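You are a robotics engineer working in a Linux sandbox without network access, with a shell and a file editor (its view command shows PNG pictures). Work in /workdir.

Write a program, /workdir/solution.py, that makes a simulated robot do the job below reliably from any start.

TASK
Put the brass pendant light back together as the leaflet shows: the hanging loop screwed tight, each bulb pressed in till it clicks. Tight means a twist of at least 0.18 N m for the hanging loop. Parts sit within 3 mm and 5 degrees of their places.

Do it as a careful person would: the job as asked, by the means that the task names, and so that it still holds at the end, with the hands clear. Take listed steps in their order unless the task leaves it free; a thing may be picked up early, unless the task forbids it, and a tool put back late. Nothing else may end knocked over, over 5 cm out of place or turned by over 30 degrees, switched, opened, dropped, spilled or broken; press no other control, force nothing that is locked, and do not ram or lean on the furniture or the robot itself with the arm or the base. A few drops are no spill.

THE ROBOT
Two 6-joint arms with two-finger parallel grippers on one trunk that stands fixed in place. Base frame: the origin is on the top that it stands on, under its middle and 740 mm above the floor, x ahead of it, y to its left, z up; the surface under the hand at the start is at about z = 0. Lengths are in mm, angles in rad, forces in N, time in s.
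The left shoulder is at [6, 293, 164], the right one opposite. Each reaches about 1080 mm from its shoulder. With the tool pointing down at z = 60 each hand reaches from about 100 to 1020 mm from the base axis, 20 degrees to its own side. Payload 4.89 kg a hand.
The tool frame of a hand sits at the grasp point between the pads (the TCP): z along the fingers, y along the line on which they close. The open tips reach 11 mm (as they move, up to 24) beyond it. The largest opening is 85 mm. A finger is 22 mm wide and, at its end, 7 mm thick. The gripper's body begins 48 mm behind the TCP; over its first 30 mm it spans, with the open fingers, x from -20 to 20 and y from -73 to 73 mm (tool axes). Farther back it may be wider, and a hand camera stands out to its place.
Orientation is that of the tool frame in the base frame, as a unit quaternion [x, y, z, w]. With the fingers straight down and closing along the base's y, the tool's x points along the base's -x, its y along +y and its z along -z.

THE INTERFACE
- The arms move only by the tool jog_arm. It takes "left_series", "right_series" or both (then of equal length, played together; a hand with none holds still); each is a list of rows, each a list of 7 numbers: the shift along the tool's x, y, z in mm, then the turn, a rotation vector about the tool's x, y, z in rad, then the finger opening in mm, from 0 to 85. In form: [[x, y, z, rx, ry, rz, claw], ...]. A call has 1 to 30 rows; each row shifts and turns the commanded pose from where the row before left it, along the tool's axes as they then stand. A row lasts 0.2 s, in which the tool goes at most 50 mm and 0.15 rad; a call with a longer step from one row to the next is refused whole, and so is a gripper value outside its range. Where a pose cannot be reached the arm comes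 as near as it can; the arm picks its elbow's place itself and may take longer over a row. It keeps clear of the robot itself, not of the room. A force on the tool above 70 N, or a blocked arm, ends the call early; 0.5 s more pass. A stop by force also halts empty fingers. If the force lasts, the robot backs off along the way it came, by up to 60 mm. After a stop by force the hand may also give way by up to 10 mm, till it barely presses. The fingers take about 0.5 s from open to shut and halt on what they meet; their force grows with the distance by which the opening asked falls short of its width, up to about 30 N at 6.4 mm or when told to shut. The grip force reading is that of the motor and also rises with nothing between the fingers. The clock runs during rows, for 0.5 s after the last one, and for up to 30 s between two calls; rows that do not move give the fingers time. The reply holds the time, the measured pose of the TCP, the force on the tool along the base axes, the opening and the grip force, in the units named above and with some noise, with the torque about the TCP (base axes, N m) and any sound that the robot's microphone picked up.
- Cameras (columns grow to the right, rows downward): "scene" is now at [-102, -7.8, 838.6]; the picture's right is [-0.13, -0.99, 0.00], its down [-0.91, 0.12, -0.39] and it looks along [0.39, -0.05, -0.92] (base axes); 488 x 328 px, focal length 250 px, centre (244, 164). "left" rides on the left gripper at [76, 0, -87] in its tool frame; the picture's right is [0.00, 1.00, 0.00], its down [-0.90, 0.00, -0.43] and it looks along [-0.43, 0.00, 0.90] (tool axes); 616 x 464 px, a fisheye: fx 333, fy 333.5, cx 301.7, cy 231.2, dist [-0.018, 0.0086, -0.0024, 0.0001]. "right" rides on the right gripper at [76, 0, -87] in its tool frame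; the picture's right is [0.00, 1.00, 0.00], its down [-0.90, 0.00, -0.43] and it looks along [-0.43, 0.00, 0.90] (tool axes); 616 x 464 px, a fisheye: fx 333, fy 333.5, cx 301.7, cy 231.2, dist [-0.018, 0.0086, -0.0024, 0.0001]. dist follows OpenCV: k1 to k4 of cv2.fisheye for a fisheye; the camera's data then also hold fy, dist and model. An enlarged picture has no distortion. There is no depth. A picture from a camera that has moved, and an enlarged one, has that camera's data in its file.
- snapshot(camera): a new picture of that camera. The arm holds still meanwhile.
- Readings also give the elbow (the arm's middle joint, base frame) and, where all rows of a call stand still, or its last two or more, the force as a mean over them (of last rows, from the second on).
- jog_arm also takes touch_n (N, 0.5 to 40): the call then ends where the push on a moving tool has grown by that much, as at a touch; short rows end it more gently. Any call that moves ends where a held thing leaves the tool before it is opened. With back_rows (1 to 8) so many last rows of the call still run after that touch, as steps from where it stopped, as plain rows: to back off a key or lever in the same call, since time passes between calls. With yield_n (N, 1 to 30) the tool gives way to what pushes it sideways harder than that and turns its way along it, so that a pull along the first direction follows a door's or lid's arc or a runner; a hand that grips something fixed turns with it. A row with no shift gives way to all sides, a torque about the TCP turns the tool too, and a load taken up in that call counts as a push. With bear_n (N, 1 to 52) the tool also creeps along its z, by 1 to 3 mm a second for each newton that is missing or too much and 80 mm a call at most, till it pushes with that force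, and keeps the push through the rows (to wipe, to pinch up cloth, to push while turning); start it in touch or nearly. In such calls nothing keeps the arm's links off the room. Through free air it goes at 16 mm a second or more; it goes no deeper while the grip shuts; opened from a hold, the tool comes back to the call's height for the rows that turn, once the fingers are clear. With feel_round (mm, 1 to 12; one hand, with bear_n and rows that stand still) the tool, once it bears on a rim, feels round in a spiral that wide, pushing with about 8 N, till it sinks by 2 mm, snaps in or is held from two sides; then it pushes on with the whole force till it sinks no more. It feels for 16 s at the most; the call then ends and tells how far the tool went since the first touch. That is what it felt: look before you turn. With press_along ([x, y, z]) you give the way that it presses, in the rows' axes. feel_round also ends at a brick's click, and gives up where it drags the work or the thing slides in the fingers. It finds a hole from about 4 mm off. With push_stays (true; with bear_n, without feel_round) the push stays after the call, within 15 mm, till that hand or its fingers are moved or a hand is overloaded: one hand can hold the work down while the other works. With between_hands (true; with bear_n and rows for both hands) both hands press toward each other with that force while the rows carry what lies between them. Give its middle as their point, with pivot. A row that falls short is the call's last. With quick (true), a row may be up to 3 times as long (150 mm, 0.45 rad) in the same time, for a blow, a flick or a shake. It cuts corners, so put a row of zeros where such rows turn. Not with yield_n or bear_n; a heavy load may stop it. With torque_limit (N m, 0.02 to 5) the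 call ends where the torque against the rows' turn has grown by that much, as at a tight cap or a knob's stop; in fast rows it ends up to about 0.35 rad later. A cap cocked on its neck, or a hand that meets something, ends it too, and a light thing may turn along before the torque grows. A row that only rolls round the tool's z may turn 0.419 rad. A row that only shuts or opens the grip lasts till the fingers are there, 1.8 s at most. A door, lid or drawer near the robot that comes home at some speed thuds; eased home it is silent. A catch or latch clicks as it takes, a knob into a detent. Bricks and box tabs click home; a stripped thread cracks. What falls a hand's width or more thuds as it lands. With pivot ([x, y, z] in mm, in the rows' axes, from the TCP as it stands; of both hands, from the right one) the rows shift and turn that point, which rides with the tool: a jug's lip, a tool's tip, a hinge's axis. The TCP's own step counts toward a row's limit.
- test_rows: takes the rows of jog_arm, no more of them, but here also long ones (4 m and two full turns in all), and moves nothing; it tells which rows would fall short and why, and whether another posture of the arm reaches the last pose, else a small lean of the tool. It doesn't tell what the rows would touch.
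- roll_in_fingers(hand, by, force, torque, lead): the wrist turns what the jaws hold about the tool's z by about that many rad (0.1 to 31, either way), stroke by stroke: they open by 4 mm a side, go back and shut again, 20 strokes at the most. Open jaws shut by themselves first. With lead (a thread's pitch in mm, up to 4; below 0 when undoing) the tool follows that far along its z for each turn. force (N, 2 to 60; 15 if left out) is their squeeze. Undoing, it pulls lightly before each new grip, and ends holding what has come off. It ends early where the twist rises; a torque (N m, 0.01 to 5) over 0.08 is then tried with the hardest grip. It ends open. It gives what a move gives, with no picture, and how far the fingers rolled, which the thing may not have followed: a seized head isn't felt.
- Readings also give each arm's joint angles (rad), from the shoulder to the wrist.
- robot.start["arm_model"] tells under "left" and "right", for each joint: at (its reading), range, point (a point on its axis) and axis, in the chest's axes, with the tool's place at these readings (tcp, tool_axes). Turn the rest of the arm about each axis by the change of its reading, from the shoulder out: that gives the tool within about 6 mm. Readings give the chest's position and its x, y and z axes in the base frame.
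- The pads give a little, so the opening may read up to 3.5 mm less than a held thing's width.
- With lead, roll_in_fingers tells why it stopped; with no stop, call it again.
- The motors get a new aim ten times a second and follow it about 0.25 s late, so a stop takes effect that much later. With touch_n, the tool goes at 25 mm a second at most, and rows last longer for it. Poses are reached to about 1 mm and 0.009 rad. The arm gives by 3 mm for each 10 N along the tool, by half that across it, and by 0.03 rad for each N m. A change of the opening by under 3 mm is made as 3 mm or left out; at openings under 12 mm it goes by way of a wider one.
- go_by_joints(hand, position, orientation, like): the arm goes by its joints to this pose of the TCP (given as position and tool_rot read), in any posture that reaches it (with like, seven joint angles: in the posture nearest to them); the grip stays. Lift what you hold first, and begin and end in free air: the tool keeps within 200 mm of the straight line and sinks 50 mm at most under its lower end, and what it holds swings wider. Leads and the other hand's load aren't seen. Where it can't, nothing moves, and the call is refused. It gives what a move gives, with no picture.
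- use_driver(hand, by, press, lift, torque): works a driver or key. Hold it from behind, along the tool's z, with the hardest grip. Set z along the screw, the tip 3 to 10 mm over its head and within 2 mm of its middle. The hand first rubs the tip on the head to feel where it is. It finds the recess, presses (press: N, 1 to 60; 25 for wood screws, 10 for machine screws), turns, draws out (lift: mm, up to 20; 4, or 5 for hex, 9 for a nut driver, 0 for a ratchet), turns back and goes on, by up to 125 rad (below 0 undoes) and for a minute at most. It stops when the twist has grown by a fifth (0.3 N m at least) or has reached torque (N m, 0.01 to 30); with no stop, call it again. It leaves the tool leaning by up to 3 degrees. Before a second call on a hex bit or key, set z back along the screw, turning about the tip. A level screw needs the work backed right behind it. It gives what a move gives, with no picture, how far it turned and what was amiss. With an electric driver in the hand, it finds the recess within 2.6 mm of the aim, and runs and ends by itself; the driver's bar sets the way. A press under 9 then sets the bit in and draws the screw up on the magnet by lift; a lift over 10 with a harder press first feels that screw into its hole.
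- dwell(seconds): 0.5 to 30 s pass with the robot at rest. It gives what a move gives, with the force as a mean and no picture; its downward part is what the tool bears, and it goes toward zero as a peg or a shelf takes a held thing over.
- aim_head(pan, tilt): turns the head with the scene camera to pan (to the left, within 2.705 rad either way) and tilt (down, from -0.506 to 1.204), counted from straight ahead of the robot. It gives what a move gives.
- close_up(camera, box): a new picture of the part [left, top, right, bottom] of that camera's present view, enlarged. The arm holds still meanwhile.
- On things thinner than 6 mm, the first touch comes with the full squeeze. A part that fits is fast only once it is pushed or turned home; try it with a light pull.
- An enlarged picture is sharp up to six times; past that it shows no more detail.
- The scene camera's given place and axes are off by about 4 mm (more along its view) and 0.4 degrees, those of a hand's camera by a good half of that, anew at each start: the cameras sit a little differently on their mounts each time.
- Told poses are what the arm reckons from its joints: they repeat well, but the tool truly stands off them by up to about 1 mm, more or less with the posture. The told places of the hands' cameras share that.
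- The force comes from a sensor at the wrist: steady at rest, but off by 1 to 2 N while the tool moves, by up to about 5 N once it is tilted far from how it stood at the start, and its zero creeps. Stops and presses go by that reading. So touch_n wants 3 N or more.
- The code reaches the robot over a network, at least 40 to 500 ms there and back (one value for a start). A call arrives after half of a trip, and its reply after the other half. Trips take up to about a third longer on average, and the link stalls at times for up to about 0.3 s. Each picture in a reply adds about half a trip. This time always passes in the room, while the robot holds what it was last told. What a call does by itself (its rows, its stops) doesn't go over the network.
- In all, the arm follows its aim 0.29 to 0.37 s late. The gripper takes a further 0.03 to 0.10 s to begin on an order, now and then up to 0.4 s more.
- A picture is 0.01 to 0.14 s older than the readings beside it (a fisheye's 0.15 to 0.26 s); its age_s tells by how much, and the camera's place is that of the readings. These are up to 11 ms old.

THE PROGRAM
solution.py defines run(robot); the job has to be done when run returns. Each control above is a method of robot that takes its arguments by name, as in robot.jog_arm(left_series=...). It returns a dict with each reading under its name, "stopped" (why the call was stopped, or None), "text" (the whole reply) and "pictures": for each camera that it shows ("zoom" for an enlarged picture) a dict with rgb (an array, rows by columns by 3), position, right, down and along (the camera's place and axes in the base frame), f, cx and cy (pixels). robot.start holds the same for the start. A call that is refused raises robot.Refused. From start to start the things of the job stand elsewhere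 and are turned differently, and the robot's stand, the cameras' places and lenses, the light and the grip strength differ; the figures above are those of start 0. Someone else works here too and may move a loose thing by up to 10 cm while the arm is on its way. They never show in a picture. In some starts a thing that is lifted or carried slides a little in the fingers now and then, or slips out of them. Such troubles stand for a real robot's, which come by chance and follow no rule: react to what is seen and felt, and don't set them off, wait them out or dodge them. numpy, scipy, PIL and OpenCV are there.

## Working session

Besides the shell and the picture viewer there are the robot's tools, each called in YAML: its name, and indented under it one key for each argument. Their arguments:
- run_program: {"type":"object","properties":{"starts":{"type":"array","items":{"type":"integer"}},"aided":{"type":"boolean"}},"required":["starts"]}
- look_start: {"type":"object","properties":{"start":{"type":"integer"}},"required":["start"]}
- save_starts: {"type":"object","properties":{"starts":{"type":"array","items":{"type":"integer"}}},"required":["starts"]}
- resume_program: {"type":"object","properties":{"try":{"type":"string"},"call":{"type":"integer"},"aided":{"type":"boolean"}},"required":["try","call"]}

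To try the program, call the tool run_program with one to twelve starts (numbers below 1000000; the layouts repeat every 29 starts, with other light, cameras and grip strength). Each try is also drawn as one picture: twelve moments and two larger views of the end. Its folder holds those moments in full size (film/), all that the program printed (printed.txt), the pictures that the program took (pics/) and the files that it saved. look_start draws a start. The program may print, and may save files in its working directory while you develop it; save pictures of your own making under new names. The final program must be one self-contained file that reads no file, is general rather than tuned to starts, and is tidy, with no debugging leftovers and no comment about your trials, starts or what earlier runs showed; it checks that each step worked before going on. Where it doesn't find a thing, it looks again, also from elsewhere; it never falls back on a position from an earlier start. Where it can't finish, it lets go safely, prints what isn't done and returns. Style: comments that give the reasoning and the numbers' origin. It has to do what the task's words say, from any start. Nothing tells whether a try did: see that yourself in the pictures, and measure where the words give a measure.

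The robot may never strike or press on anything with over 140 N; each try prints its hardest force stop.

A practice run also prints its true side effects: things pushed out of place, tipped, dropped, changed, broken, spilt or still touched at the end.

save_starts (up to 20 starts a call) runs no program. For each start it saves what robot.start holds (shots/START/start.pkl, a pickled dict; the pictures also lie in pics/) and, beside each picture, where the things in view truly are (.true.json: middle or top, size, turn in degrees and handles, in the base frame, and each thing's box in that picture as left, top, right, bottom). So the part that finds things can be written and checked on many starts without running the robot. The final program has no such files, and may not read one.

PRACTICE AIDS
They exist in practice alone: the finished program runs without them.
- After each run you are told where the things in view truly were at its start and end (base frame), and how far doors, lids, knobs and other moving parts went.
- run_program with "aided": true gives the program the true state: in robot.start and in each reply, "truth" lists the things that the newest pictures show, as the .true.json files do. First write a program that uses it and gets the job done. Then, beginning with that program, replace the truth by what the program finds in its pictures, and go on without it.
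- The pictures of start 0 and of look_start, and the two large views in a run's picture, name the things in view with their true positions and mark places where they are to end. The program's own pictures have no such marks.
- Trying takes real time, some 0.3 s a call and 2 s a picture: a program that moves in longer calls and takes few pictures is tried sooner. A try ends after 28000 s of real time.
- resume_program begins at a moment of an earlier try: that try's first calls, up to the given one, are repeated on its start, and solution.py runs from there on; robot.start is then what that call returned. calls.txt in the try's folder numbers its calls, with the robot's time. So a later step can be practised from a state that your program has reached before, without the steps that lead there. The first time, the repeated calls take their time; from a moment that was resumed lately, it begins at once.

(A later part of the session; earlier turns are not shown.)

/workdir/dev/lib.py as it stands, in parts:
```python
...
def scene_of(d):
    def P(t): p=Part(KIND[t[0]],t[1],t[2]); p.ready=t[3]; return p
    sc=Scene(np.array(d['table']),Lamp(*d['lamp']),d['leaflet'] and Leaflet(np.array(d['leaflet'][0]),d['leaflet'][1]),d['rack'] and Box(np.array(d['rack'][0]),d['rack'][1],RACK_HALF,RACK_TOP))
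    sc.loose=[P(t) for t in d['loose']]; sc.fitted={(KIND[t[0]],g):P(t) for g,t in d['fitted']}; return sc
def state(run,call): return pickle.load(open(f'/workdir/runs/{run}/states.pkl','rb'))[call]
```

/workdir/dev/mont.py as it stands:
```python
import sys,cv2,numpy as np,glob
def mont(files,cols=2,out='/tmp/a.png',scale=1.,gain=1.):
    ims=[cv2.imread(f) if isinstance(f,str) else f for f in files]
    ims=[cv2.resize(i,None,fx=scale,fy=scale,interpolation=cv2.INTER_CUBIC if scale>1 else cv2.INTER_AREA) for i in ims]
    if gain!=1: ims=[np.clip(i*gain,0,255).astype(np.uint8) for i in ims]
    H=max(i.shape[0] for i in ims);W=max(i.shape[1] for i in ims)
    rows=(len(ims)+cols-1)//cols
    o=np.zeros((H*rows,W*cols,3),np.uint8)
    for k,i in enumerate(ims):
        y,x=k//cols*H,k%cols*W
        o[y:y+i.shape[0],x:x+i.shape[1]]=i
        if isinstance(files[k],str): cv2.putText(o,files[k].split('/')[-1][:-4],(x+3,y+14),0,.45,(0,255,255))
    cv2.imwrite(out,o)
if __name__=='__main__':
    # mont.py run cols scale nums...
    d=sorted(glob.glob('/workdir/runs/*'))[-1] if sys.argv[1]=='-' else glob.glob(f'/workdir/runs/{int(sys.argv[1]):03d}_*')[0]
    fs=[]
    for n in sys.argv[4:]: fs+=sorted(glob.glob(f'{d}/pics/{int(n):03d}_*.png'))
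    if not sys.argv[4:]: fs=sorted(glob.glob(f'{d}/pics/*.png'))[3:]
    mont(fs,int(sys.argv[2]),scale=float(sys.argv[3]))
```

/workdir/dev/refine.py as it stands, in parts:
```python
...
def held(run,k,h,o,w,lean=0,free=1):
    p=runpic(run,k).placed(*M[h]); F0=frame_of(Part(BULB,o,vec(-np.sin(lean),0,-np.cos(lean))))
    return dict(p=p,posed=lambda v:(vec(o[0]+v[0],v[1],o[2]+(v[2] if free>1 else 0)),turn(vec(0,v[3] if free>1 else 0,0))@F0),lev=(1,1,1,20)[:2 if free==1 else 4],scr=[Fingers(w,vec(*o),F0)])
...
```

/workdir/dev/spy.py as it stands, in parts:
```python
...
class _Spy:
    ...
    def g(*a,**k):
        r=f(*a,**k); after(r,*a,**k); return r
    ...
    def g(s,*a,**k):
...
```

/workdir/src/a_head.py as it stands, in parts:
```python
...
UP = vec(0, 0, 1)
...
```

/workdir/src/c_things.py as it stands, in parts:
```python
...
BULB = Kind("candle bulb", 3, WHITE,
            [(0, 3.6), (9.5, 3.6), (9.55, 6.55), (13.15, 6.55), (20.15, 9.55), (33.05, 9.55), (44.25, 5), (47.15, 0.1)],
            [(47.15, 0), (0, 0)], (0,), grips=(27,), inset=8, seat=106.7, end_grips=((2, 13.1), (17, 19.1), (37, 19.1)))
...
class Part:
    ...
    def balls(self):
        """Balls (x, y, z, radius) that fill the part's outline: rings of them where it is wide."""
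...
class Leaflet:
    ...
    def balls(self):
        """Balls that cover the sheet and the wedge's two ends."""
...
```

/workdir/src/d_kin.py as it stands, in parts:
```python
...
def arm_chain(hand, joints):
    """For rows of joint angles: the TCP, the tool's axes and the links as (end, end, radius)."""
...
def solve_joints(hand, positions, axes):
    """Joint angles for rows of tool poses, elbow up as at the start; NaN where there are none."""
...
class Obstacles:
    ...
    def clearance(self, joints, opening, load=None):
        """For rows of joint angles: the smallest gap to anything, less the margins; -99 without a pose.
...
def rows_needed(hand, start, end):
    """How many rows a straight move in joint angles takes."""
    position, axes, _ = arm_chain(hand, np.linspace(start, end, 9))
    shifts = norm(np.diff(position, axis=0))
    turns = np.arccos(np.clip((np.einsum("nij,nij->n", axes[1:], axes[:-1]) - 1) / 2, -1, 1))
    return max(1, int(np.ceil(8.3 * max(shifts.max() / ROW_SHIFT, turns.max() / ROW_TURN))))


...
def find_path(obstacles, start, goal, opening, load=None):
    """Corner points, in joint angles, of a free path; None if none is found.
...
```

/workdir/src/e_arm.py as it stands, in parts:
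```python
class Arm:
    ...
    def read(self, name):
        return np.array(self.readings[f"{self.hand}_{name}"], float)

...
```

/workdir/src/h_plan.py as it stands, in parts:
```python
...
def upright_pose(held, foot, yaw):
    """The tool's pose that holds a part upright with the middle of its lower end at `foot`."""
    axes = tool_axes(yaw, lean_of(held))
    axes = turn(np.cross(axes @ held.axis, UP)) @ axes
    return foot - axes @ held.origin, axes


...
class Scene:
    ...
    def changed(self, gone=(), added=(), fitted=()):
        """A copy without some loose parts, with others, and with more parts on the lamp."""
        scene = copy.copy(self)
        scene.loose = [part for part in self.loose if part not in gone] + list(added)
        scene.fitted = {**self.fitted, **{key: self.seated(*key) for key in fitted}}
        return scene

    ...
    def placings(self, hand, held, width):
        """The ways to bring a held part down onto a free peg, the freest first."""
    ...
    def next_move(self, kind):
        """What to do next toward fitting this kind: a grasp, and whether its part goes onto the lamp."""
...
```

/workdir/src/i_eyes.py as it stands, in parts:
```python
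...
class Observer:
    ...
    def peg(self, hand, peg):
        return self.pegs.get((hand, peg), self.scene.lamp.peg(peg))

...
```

```bash
cd /workdir/dev; cat > s4.py <<'E'
from lib import *
st=state('019_start3',327); sc=scene_of(st); g,_=sc.next_move(BULB); sc=sc.changed(gone=[g.part]); pl=sc.placings('right',g.held,g.width)[0]; print(pl.peg,pl.yaw,pl.gap)
room=sc.room('right'); room.level=100
q0=solve_joints('right',g.position+g.way_out.corners[-1],g.axes)[0]; P=upright_pose(g.held,sc.lamp.peg(pl.peg)+131*UP,pl.yaw); q1=solve_joints('right',*P)[0]
path=find_path(room,q0,q1,g.width,g.held.balls())
for a,b in zip(path,path[1:]):
    n=rows_needed('right',a,b); Q=np.linspace(a,b,4*n+1); pos,ax,_=arm_chain('right',Q); c=room.clearance(Q,g.width,g.held.balls())
    print(n,'rows'); 
    for i in range(0,len(Q),4): print('  ',pos[i].round(),ax[i][:,2],c[i:i+4].round())
E
python3 s4.py
```

```text
1 1.0471975511965976 7.829607963562012
1 rows
   [ 148. -124.  150.] [-0.17 -0.2  -0.97] [23. 24. 24. 24.]
   [ 148. -124.  195.] [-0.17 -0.2  -0.97] [24.]
14 rows
   [ 148. -124.  195.] [-0.17 -0.2  -0.97] [24. 24. 24. 24.]
   [172. -89. 181.] [-0.09 -0.12 -0.99] [24. 24. 24. 24.]
   [194. -56. 170.] [-0.02 -0.03 -1.  ] [24. 24. 24. 24.]
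   [213. -24. 161.] [ 0.05  0.06 -1.  ] [24. 21. 18. 16.]
   [230.   6. 155.] [ 0.12  0.14 -0.98] [16. 16. 19. 18.]
   [244.  34. 151.] [ 0.18  0.23 -0.96] [17. 16. 14. 10.]
   [255.  60. 150.] [ 0.24  0.32 -0.92] [ 5.  1. -3. -5.]
   [263.  83. 150.] [ 0.29  0.41 -0.87] [-4. -2. -4. -8.]
   [268. 103. 152.] [ 0.34  0.49 -0.8 ] [-10.  -8.  -9.  -9.]
   [270. 119. 157.] [ 0.38  0.56 -0.73] [ -8. -10.  -8.  -6.]
   [269. 133. 162.] [ 0.42  0.63 -0.65] [-5. -3. -2. -1.]
   [265. 142. 169.] [ 0.44  0.7  -0.56] [-0.  1.  3.  4.]
   [259. 147. 177.] [ 0.46  0.75 -0.47] [ 6.  8. 11. 13.]
   [250. 149. 186.] [ 0.48  0.8  -0.37] [15. 18. 16. 11.]
   [239. 146. 195.] [ 0.48  0.84 -0.26] [6.]
1 rows
   [239. 146. 195.] [ 0.48  0.84 -0.26] [  6.  -2. -10. -19.]
   [239. 146. 163.] [ 0.48  0.84 -0.26] [-27.]
```

```bash
cd /workdir/runs; cat > /workdir/dev/slides.py <<'E'
import re,sys,numpy as np,glob
for f in sys.argv[1:]:
    L=open(f+'/log.txt').read().split('\n')
    for i,l in enumerate(L):
        if ' held ' in l and 'reach 12' in l:
            v=[np.array(m.split(),float) for m in re.findall(r'\[([-\d. ]+)\]',l+L[i-1])]
            if len(v)==4 and max(np.abs(x).max() for x in v)>2.4: print(f[4:],L[i-1][:5],L[i-1][20:].replace('true-est','te'),'\n       ',l[20:].replace('true-est','te'))
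E
python3 ../dev/slides.py 019_*; grep -h "heard" 019*/log.txt | grep -v snap | cut -c1-200; grep -h -E "seat " 019*/log.txt | awk '{print $4,$5,$7}' | sort | tr '\n' ';'
```

```text
start3  312  bulb moved [5.  0.  3.9] lean -31.6 (13.1) share 0.45 reach 4 te [1.  0.4 0.7] tilt 1 yaw 12.0 
        bulb moved [-7.9  0.   6.8] lean -50.8 (-6.1) share 0.46 reach 12 te [ 1.7  0.6 11.3] tilt 1 yaw 12.0
start3  315  bulb moved [-3.   0.  -2.1] lean -38.1 (-6.5) share 0.55 reach 4 te [ 0.7 -0.3  0.4] tilt 13 yaw 12.0 
        bulb moved [-10.    0.   -2.2] lean -50.6 (-19.1) share 0.55 reach 12 te [-0.2 -0.6  5. ] tilt 13 yaw 12.0
start3  318  bulb moved [-1.5  0.  -1.4] lean -41.7 (-3.6) share 0.40 reach 4 te [-0.1 -0.3 -0.2] tilt 7 yaw 12.0 
        bulb moved [-8.2  0.   0.9] lean -51.8 (-13.7) share 0.42 reach 12 te [ 0.2 -0.2  6.4] tilt 7 yaw 12.0
start3  376  bulb moved [-2.3  0.   3.2] lean 40.9 (-3.5) share 0.44 reach 4 te [-1.9 -1.9  0.8] tilt 1 yaw -138.0 
        bulb moved [-0.2  0.   0.5] lean 52.0 (7.6) share 0.41 reach 12 te [-2.7 -2.7  0.5] tilt 1 yaw -138.0
start8   62  column moved [0.1 0.  5.8] lean -2.6 (-2.7) share 0.34 reach 4 te [ 2.  -1.  -7.2] tilt 1 yaw 14.0 
        column moved [-3.2  0.  15.6] lean -1.0 (-1.1) share 0.52 reach 12 te [-1.6  1.1  2.6] tilt 1 yaw 14.0
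start8   65  column moved [-0.1  0.  -0. ] lean -1.1 (-0.1) share 0.49 reach 4 te [-1.7  1.2  3. ] tilt 2 yaw 14.0 
        column moved [-0.2  0.  -0. ] lean -1.1 (-0.2) share 0.49 reach 12 te [-1.7  1.2  3. ] tilt 2 yaw 14.0
start8  102  collar moved [0.7 0.  2.6] lean 0.2 (0.3) share 0.48 reach 4 te [ 0.1 -0.9 -0.4] tilt 0 yaw 15.0 
        collar moved [1.  0.  2.2] lean 0.8 (0.8) share 0.49 reach 12 te [ 0.3 -1.1 -0.8] tilt 0 yaw 15.0
start8  234  sleeve moved [-0.8  0.   0.1] lean -1.0 (-1.0) share 0.41 reach 4 te [-0.3  0.5  0.1] tilt 0 yaw 149.0 
        sleeve moved [-0.6  0.  10.4] lean 7.4 (7.4) share 0.43 reach 12 te [-2.9  2.  10.5] tilt 0 yaw 149.0
start8  276  sleeve moved [-0.5  0.   1.2] lean 1.4 (1.4) share 0.41 reach 4 te [-0.7  0.5  1.8] tilt 0 yaw 22.0 
        sleeve moved [-0.4  0.  11.9] lean 9.5 (9.5) share 0.45 reach 12 te [-2.9  2.7 12.8] tilt 0 yaw 22.0
start8  398  shade moved [ 2.9 -0.   6.8] lean 1.4 (1.5) share 0.27 reach 4 te [ 0.2  0.7 -6.5] tilt 0 yaw 10.0 
        shade moved [ 0.9  0.  13. ] lean -0.1 (0.0) share 0.62 reach 12 te [-0.1  0.2 -0.3] tilt 0 yaw 10.0
start9  155  dish moved [0.6 0.  5.6] lean -0.7 (-0.7) share 0.56 reach 4 te [-0.1  0.2  0.5] tilt 0 yaw 53.0 
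        dish moved [0.7 0.  5.5] lean -0.6 (-0.6) share 0.56 reach 12 te [-0.1  0.2  0.4] tilt 0 yaw 53.0
start9  218  sleeve moved [1.  0.  0.7] lean 1.1 (1.0) share 0.42 reach 4 te [0.1 0.2 0.7] tilt 0 yaw -1.0 
        sleeve moved [ 2.2  0.  12. ] lean 11.4 (11.3) share 0.37 reach 12 te [-1.2  2.6 12.5] tilt 0 yaw -1.0
bulb -0.2 0.67;bulb -0.7 0.62;bulb -1.0 0.36;bulb 0.4 0.63;bulb 0.5 0.67;bulb 0.5 0.73;collar -0.1 0.68;collar -5.9 0.24;collar 0.1 0.66;collar 1.8 0.40;column 0.7 0.56;column 0.7 0.74;column 1.1 0.55;column 2.5 0.40;dish -0.3 0.77;dish -0.9 0.56;dish -1.0 0.55;dish 0.0 0.49;dish 0.3 0.61;dish 0.3 0.73;dish 0.5 0.46;dish 0.8 0.40;dish 1.2 0.40;dish 1.9 0.35;loop -0.1 0.44;loop -0.2 0.40;loop -0.5 0.31;loop 0.1 0.30;shade 0.2 0.47;shade 0.3 0.45;shade 0.7 0.47;shade 1.9 0.48;shade 2.1 0.38;shade 2.3 0.36;sleeve -1.9 0.53;sleeve 0.2 0.72;sleeve 0.4 0.41;sleeve 0.5 0.66;sleeve 1.7 0.44;sleeve 1.7 0.50;sleeve 1.8 0.44;sleeve 1.9 0.41;
```

```bash
cd /workdir; wc -l src/* dev/*; cat dev/mk.sh; cat src/a_head.py src/b_shapes.py src/c_things.py
```

```text
    65 src/a_head.py
   119 src/b_shapes.py
   199 src/c_things.py
   248 src/d_kin.py
   112 src/e_arm.py
   186 src/f_camera.py
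   231 src/g_find.py
    80 src/g_fit.py
   375 src/h_plan.py
   210 src/i_eyes.py
   300 src/j_job.py
   119 dev/base0.py
    37 dev/c1.py
    25 dev/c2.py
    12 dev/c3.py
    12 dev/c4.py
    18 dev/e1.py
    17 dev/e2.py
    26 dev/e3.py
    27 dev/e4.py
    24 dev/e5.py
    80 dev/lib.py
     3 dev/mk.sh
    20 dev/mont.py
    16 dev/p1.py
    12 dev/p2.py
     9 dev/p3.py
     4 dev/par.sh
    16 dev/rect.py
    59 dev/refine.py
    28 dev/s1.py
    10 dev/s2.py
    26 dev/s3.py
     9 dev/s4.py
     5 dev/sheet.py
     7 dev/slides.py
   105 dev/spy.py
    22 dev/x1.py
    11 dev/x2.py
    12 dev/x3.py
    13 dev/x4.py
    13 dev/x5.py
    24 dev/x6.py
    14 dev/x7.py
    19 dev/x8.py
    83 dev/xc.py
  3062 total
#!/bin/bash
# mk.sh [dev files]: src + dev files -> solution.py
cd /workdir/dev; cat /workdir/src/[a-x]_*.py "$@" > /workdir/solution.py; python3 -m py_compile /workdir/solution.py; date
"""Put the brass pendant light back together, in the order of its leaflet:
column, collar and hanging loop on the centre rod, then dishes, sleeves, bulbs and shades on the arms.

Lengths are in mm, angles in rad, forces in N; places are in the robot's base frame.
"""
import contextlib
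import copy
import itertools
import re

import cv2
import numpy as np
from scipy.ndimage import gaussian_filter1d, map_coordinates
from scipy.optimize import least_squares
from scipy.spatial.transform import Rotation


class Trouble(Exception):
    """A step did not come out as it should; the caller looks again and tries anew."""


def vec(*values):
    return np.array(values, float)


UP = vec(0, 0, 1)


def norm(v):
    return np.linalg.norm(v, axis=-1)


def unit(v):
    return v / np.maximum(norm(v), 1e-9)[..., None]


def turn(rotation_vector):
    return Rotation.from_rotvec(rotation_vector).as_matrix()


def turn_between(first, second):
    """The rotation vector, in the axes of `first`, that leads to `second`."""
    return Rotation.from_matrix(first.T @ second).as_rotvec()


def heading(angle):
    return vec(np.cos(angle), np.sin(angle), 0)


def headings(angles):
    return np.stack([np.cos(angles), np.sin(angles), 0 * angles], -1)


def tool_axes(yaw, lean=0.0):
    """Fingers down, the camera on the side opposite to `yaw`; `lean` swings the fingers toward `yaw`."""
    return turn(yaw * UP) @ turn(vec(0, -lean, 0)) @ np.diag([-1.0, 1.0, -1.0])


def axes_about(axis):
    """Axes with z along `axis` and x as nearly downward as it can be (so y is level)."""
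    down = -UP + axis * axis[2]
    x = unit(down) if norm(down) > 1e-6 else vec(1, 0, 0)
    return np.stack([x, np.cross(axis, x), axis], 1)


# ----------------------------------------------------------------------------------------------
# Shapes
# ----------------------------------------------------------------------------------------------

CIRCLE = headings(np.arange(24) * np.pi / 12)
WIRE_GAP = 1.5  # bodies are painted as closed wires that lie this far apart


def to_capsules(points, capsules):
    """Distance from each point to the nearest of the capsules (end, end, radius)."""
    nearest = np.full(points.shape[:-1], np.inf)
    for start, end, radius in capsules:
        if np.ndim(start) > 1:  # a link that moves along with the rows of points
            start, end = start[:, None], end[:, None]
        along, offset = end - start, points - start
        share = np.clip((offset * along).sum(-1) / np.maximum((along * along).sum(-1), 1e-9), 0, 1)
        nearest = np.minimum(nearest, norm(offset - share[..., None] * along) - radius)
    return nearest


class Solid:
    """A body that is round about its z axis, from the corners (height, radius) of its cut face."""

    CELL, MARGIN = 0.2, 95.0  # the margin is more than the thickest link of an arm needs

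    def __init__(self, *corners):
        self.corners = np.array(corners, float)
        self.wires = np.array([height * UP + max(radius - WIRE_GAP / 2, 0) * CIRCLE
                               for start, end in zip(self.corners, np.roll(self.corners, -1, 0))
                               for height, radius in np.linspace(start, end, int(norm(end - start) / WIRE_GAP) + 1, False)])
        # The distance from the body is kept as a table over height and radius.
        self.low = self.corners[:, 0].min() - self.MARGIN
        cells = np.round((self.corners[:, ::-1] - vec(0, self.low)) / self.CELL).astype(np.int32)
        body = cv2.fillPoly(np.zeros(cells.max(0)[::-1] + int(self.MARGIN / self.CELL), np.uint8), [cells], 1)
        outside, inside = (cv2.distanceTransform(mask, cv2.DIST_L2, cv2.DIST_MASK_PRECISE) for mask in (1 - body, body))
        self.distances = self.CELL * (outside - np.maximum(inside - 1, 0))

    def distance(self, points):
        """How far points lie outside the body, up to MARGIN; below 0 inside."""
        row = np.clip((points[..., 2] - self.low) / self.CELL + 0.5, 0, self.distances.shape[0] - 1)
        column = np.minimum(np.hypot(points[..., 0], points[..., 1]) / self.CELL + 0.5, self.distances.shape[1] - 1)
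        return self.distances[row.astype(int), column.astype(int)]

    def edges(self, camera, spacing=1.5):
        """Points and directions on the creases and on the outline as seen from `camera`, hidden ones too."""
        corners, bearing, away = self.corners, np.arctan2(camera[1], camera[0]), max(norm(camera[:2]), 1e-6)
        sides = np.roll(corners, -1, 0) - corners
        normals = unit(np.stack([-sides[:, 1], sides[:, 0]], 1))
        points, directions = [np.zeros((0, 3))], [np.zeros((0, 3))]
        for (height, radius), side, normal, before in zip(corners, sides, normals, np.roll(normals, 1, 0)):
            if radius > 0:
                angles = np.linspace(0, 2 * np.pi, int(2 * np.pi * radius / spacing), endpoint=False)
                facing = [n[0] * (camera[2] - height) + n[1] * (away * np.cos(angles) - radius) for n in (before, normal)]
                crease = normal @ before < 0.8
                angles = bearing + angles[(facing[0] * facing[1] < 0) | crease & (np.maximum(*facing) > 0)]
                points.append(radius * headings(angles) + height * UP)
                directions.append(headings(angles + np.pi / 2))
            if abs(normal[1]) > 1e-6 and max(radius, radius + side[1]) > 0:
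                cosine = (normal[1] * radius + normal[0] * (height - camera[2])) / (normal[1] * away)
                count = int(norm(side) / spacing + 0.5)
                for sign in (-1, 1) if abs(cosine) < 1 and count else ():
                    out = heading(bearing + sign * np.arccos(cosine))
                    run = side[0] * UP + side[1] * out
                    points.append(radius * out + height * UP + np.outer((np.arange(count) + 0.5) / count, run))
                    directions.append(np.tile(unit(run), (count, 1)))
        return np.vstack(points), np.vstack(directions)


class Ring:
    """The ring of the hanging loop, in the plane of y and z."""

    def __init__(self, height, radius, tube):
        self.middle, self.radius, self.tube = height * UP, radius, tube
        self.wires = np.array([self.middle + vec(x, 0, 0) + (radius + out) * CIRCLE[:, [2, 0, 1]]
                               for x, out, _ in (tube - WIRE_GAP / 2) * CIRCLE[::2]])

    def distance(self, points):
        return np.hypot(norm((points - self.middle)[..., 1:]) - self.radius, points[..., 0]) - self.tube

    def edges(self, camera, spacing=1.5):
        outward = headings(np.arange(0, 2 * np.pi, spacing / self.radius))[:, [2, 0, 1]]
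        line, directions = self.middle + self.radius * outward, np.cross(vec(1, 0, 0), outward)
        aside = self.tube * unit(np.cross(directions, camera - line))
        return np.vstack([line + aside, line - aside]), np.vstack([directions, directions])


class Box:
    """A box that stands on the table."""

    def __init__(self, centre, yaw, half, top):
        self.centre, self.axes, self.half, self.top = centre, turn(yaw * UP), half, top

    def distance(self, points):
        local = (points - self.centre) @ self.axes
        over = np.concatenate([abs(local[:, :2]) - self.half, local[:, 2:] - self.top], 1)
        return norm(np.maximum(over, 0)) + np.minimum(over.max(1), 0)

    def wires(self):
        square, half = np.clip(2 * CIRCLE, -1, 1), self.half - WIRE_GAP / 2
        top = [square * (*(half - inset), 0) + self.top * UP for inset in np.arange(0, half.min(), WIRE_GAP)]
        sides = [square * (*half, 0) + height * UP for height in np.arange(0, self.top, WIRE_GAP)]
        return self.centre + np.array(top + sides) @ self.axes.T


class Placed:
    """Bodies at a place in the room."""

    def __init__(self, bodies, origin, axes=np.eye(3)):
        self.bodies, self.origin, self.axes = bodies, origin, axes

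    def distance(self, points):
        found = np.full(len(points), Solid.MARGIN)
        near = (abs(points[:, 0] - self.origin[0]) < 200) & (abs(points[:, 1] - self.origin[1]) < 200)
        if near.any():
            local = (points[near] - self.origin) @ self.axes
            found[near] = np.min([body.distance(local) for body in self.bodies], 0)
        return found


# ----------------------------------------------------------------------------------------------
# The lamp and its parts. All sizes were measured in enlarged pictures of the things themselves.
# ----------------------------------------------------------------------------------------------

PLATE_HALF, PLATE_TOP = vec(50, 50), 14.0  # the wooden plate that holds the lamp on the table
ROD_TOP, SOCKET_TOP = 160.0, 116.0
ARM_REACH, TUBE_RADIUS = 105.0, 4.5        # from the rod to each of the three sockets
ARM_LINE = ((28, 47), (45, 52), (72, 25), (98, 24), (105, 45))  # a lamp arm: (from the rod, height)
RACK_HALF, RACK_TOP = vec(22, 75), 13.0
HUB = Solid((14, 0), (14, 26), (53, 26), (57, 16), (62, 16), (62, 5), (159, 5), (160, 4), (160, 0))
SOCKET = Solid((45, 0), (45, 8.5), (62.9, 8.5), (62.9, 16.9), (66, 16.9), (66, 8.5), (115, 8.5), (116, 7.5),
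               (116, 5.75), (115.1, 4.86), (105, 4.86), (105, 0))
LEAFLET_HALF, LEAFLET_DEPTH, LEAFLET_TOP = 210.0, 193.0, 265.0


class Colour:
    """A range of colours, as (lightness, red against green, blue against green).

    They are logarithms and are taken against the green table close by, which cancels the light and
    the camera's colour cast. The range runs from a colour in shadow to the same in full light.
    """

    def __init__(self, dark, bright, spread):
        self.dark, self.bright, self.spread = (np.array(v, np.float32) for v in (dark, bright, spread))

    def match(self, tint):
        """1 within the range, falling to 0.5 at `spread` from it."""
        lit = np.clip((tint[..., :1] - self.dark[0]) / (self.bright[0] - self.dark[0]), 0, 1)
        off = (((tint - self.dark - lit * (self.bright - self.dark)) / self.spread) ** 2).sum(-1)
        return 1 / (1 + off * off * off)


GREEN = Colour((-0.8, 0, -0.01), (0.2, 0, 0), (0.4, 0.05, 0.06))
BLUE = Colour((-0.8, -0.2, 0.5), (0.4, -0.25, 0.7), (0.6, 0.35, 0.35))
BRASS = Colour((-0.7, 0.3, -0.55), (0.9, 0.27, -0.25), (0.5, 0.15, 0.28))
AMBER = Colour((-0.6, 0.57, -0.9), (0.4, 0.57, -0.75), (0.5, 0.17, 0.6))
IVORY = Colour((-0.9, 0.22, -0.25), (1.0, 0.18, -0.03), (0.4, 0.09, 0.1))
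WHITE = Colour((0.3, 0.16, 0.05), (1.3, 0.16, 0.1), (0.35, 0.07, 0.08))
FROSTED = Colour((0.05, 0.085, 0.03), (0.75, 0.13, 0.12), (0.3, 0.055, 0.07))
WOOD = Colour((-0.5, 0.47, -0.36), (0.8, 0.42, -0.24), (0.5, 0.14, 0.17))
BRASS_OR_WOOD = Colour((-0.7, 0.4, -0.55), (0.9, 0.38, -0.3), (0.5, 0.26, 0.35))
# Upright is a hair off the vertical, so that an axis still tells which way the loop's ring faces.
UPRIGHT, UPSIDE_DOWN = np.pi / 2 - 1e-4, -np.pi / 2


class Kind:
    """A kind of part. All are round about their axis, but for the ring of the hanging loop.

    wall, bore: the outside from the lower end up and the inside from there down, as (height, radius)
    rests:      how it can rest on the table, as the rise of its axis; the first is the usual one
    grips:      the heights at which the pads can take it, the best first
    end_grips:  (height, width) for pads that overlap only one of its ends, enough to move it when it lies
    inset:      how far the fingertips reach past that point
    seat:       the height of its lower end on the finished lamp
    """

    def __init__(self, name, count, colour, wall, bore, rests, grips, inset, seat, end_grips=(), ring=None):
        self.name, self.count, self.colour, self.rests = name, count, colour, rests
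        self.bodies = [Solid(*wall, *bore)] + ([ring] if ring else [])
        self.wires = np.vstack([body.wires for body in self.bodies])
        self.profile = np.array(wall, float)
        if ring:
            angles = np.linspace(-0.9, np.pi / 2, 7)
            self.profile = np.vstack([wall, (ring.radius + ring.tube) * headings(angles)[:, 1::-1] + (ring.middle[2], 0)])
        self.height, self.radius = self.profile[-1, 0], self.profile[:, 1].max()
        self.grips, self.end_grips, self.inset, self.seat = grips, end_grips, inset, seat
        self.either_way_up = np.allclose(self.profile, (self.profile * (-1, 1) + (self.height, 0))[::-1])

    def radius_at(self, height):
        return np.interp(height, *self.profile.T)

    def width_at(self, grip):
        return 2 * self.radius_at(grip + np.arange(-6, 7)).max()

    def resting(self, place, rise, yaw=0.0):
        """A part of this kind on the table, with its middle over `place`."""
        axis = heading(yaw) * np.cos(rise) + UP * np.sin(rise)
        part = Part(self, vec(*place[:2], 0) - axis * self.height / 2, axis)
        part.origin[2] -= part.wires()[..., 2].min() - WIRE_GAP / 2 * np.cos(rise)
        return part


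COLUMN = Kind("blue glass column", 1, BLUE,
              [(0, 16), (5.5, 16), (7.8, 12.7), (14, 18.9), (22, 21.9), (32, 21.9), (42.5, 17.6), (51, 13), (70, 13)],
              [(70, 6.7), (68.8, 5.5), (1.2, 5.5), (0, 6.7)], (UPRIGHT, 0, UPSIDE_DOWN), grips=(62, 27), inset=8, seat=62)
COLLAR = Kind("brass collar", 1, BRASS, [(0, 13), (5, 18), (15, 18), (20, 13)],
              [(20, 6.7), (18.8, 5.5), (1.2, 5.5), (0, 6.7)], (UPRIGHT, 0), grips=(10,), inset=7, seat=132)
LOOP = Kind("hanging loop", 1, BRASS, [(0, 12), (1, 12.9), (14, 12.9), (17, 10)], [(17, 0), (12, 0), (12, 5.9), (0, 5.9)],
            (-0.3, UPRIGHT), grips=(8,), inset=6, seat=159, end_grips=((37, 31.3),), ring=Ring(30.8, 12.7, 2.95))
DISH = Kind("amber glass dish", 3, AMBER, [(0, 27.2), (2.15, 29.4), (14.2, 29.4)],
            [(14.2, 26.85), (5.45, 25.35), (4.1, 8.95), (0, 8.95)], (UPRIGHT, 0, UPSIDE_DOWN), grips=(8,), inset=6, seat=66)
SLEEVE = Kind("candle sleeve", 3, IVORY, [(0, 12.2), (44.5, 12.2)], [(44.5, 9.9), (43.5, 8.95), (1, 8.95), (0, 9.9)],
              (UPRIGHT, 0), grips=(34, 22), inset=10, seat=70.5)
BULB = Kind("candle bulb", 3, WHITE,
            [(0, 3.6), (9.5, 3.6), (9.55, 6.55), (13.15, 6.55), (20.15, 9.55), (33.05, 9.55), (44.25, 5), (47.15, 0.1)],
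            [(47.15, 0), (0, 0)], (0,), grips=(27,), inset=8, seat=106.7, end_grips=((2, 13.1), (17, 19.1), (37, 19.1)))
SHADE = Kind("frosted glass shade", 3, FROSTED,
             [(0, 24.5), (13.8, 24.5), (38.9, 28.85), (58.4, 28.85), (87.3, 24.05), (99.8, 25.85)],
             [(99.8, 23.55), (87.3, 21.75), (58.4, 26.55), (38.9, 26.55), (13.8, 22.2), (0, 22.2)],
             (UPRIGHT, 0, UPSIDE_DOWN), grips=(63, 40), inset=14, seat=70.5)
LOOP_TIGHT = COLLAR.seat + COLLAR.height  # from its seat on the rod's end it screws down onto the collar
LEAFLET_ORDER = (COLUMN, COLLAR, LOOP, DISH, SLEEVE, BULB, SHADE)


class Part:
    """One part: `origin` is the middle of its lower end, `axis` points from there to its upper end."""

    def __init__(self, kind, origin, axis=UP):
        self.kind, self.origin, self.axis = kind, np.array(origin, float), np.array(axis, float)
        self.ready = False  # whether it is known to be within reach when its turn comes

    @property
    def middle(self):
        return self.origin + self.axis * self.kind.height / 2

    @property
    def standing(self):
        return abs(self.axis[2]) > 0.9

    @property
    def rise(self):
        return np.arcsin(np.clip(self.axis[2], -1, 1))

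    @property
    def yaw(self):
        return np.arctan2(self.axis[1], self.axis[0])

    def wires(self):
        return self.origin + self.kind.wires @ axes_about(self.axis).T

    def distance(self, points):
        return Placed(self.kind.bodies, self.origin, axes_about(self.axis)).distance(points)

    def balls(self):
        """Balls (x, y, z, radius) that fill the part's outline: rings of them where it is wide."""
        frame, balls = axes_about(self.axis), []
        size = min(9.0, self.kind.height / 2)
        for height in np.linspace(size, self.kind.height - size, int(self.kind.height / 12) + 1):
            centre = self.origin + height * self.axis
            radius = self.kind.radius_at(np.linspace(height - 5, height + 5, 3)).max()
            if radius < 14:
                balls.append([*centre, radius])
            else:
                balls += [[*(centre + frame @ heading(a) * (radius - size)), size + 1]
                          for a in np.arange(0, 2 * np.pi, np.pi / 5)]
        return np.array(balls)


class Lamp:
    """The fixed body of the lamp."""

    def __init__(self, centre, yaw):
        self.centre, self.yaw = vec(centre[0], centre[1], 0), yaw
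        self.plate = Box(self.centre, yaw, PLATE_HALF, PLATE_TOP)

    def arm_direction(self, peg):
        return heading(self.yaw + peg * 2 * np.pi / 3)

    def peg(self, peg):
        """The foot point of the rod (peg None) or of socket 0, 1 or 2."""
        return self.centre if peg is None else self.centre + ARM_REACH * self.arm_direction(peg)

    def tubes(self):
        """The three bent arms as (end, end, radius)."""
        lines = [[self.centre + reach * self.arm_direction(peg) + height * UP for reach, height in ARM_LINE] for peg in range(3)]
        return [(start, end, TUBE_RADIUS) for line in lines for start, end in zip(line, line[1:])]

    def wires(self):
        return np.vstack([self.centre + HUB.wires, self.plate.wires()] + [self.peg(peg) + SOCKET.wires for peg in range(3)]
                         + [np.linspace(start, end, 20)[:, None] + (radius - 1) * CIRCLE for start, end, radius in self.tubes()])

    def distance(self, points):
        found = np.full(len(points), Solid.MARGIN)
        near = (norm(points[:, :2] - self.centre[:2]) < ARM_REACH + 17 + Solid.MARGIN) & (points[:, 2] < ROD_TOP + Solid.MARGIN)
        points = points[near]
        found[near] = np.min([HUB.distance(points - self.centre), self.plate.distance(points), to_capsules(points, self.tubes())]
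                             + [SOCKET.distance(points - self.peg(peg)) for peg in range(3)], 0)
        return found


class Leaflet:
    """The leaflet on its stand, a wedge: `edge` is the middle of its lower edge, from where it leans back along `yaw`."""

    def __init__(self, edge, yaw):
        self.edge, self.axes = edge, turn(yaw * UP)

    def distance(self, points):
        back, along, up = ((points - self.edge) @ self.axes).T
        sheet = (up * LEAFLET_DEPTH - back * LEAFLET_TOP) / np.hypot(LEAFLET_DEPTH, LEAFLET_TOP)
        return np.max([sheet, -back, back - LEAFLET_DEPTH - 30, abs(along) - LEAFLET_HALF, up - LEAFLET_TOP], 0) - 3

    def balls(self):
        """Balls that cover the sheet and the wedge's two ends."""
        points = np.array([(back, along, up * back / LEAFLET_DEPTH) for back in np.linspace(0, LEAFLET_DEPTH, 34)
                           for along in np.linspace(-LEAFLET_HALF, LEAFLET_HALF, 43)
                           for up in ((LEAFLET_TOP,) if abs(along) < LEAFLET_HALF else np.linspace(0, LEAFLET_TOP, 20))])
        return np.c_[self.edge + points @ self.axes.T, np.full(len(points), 8.0)]
```

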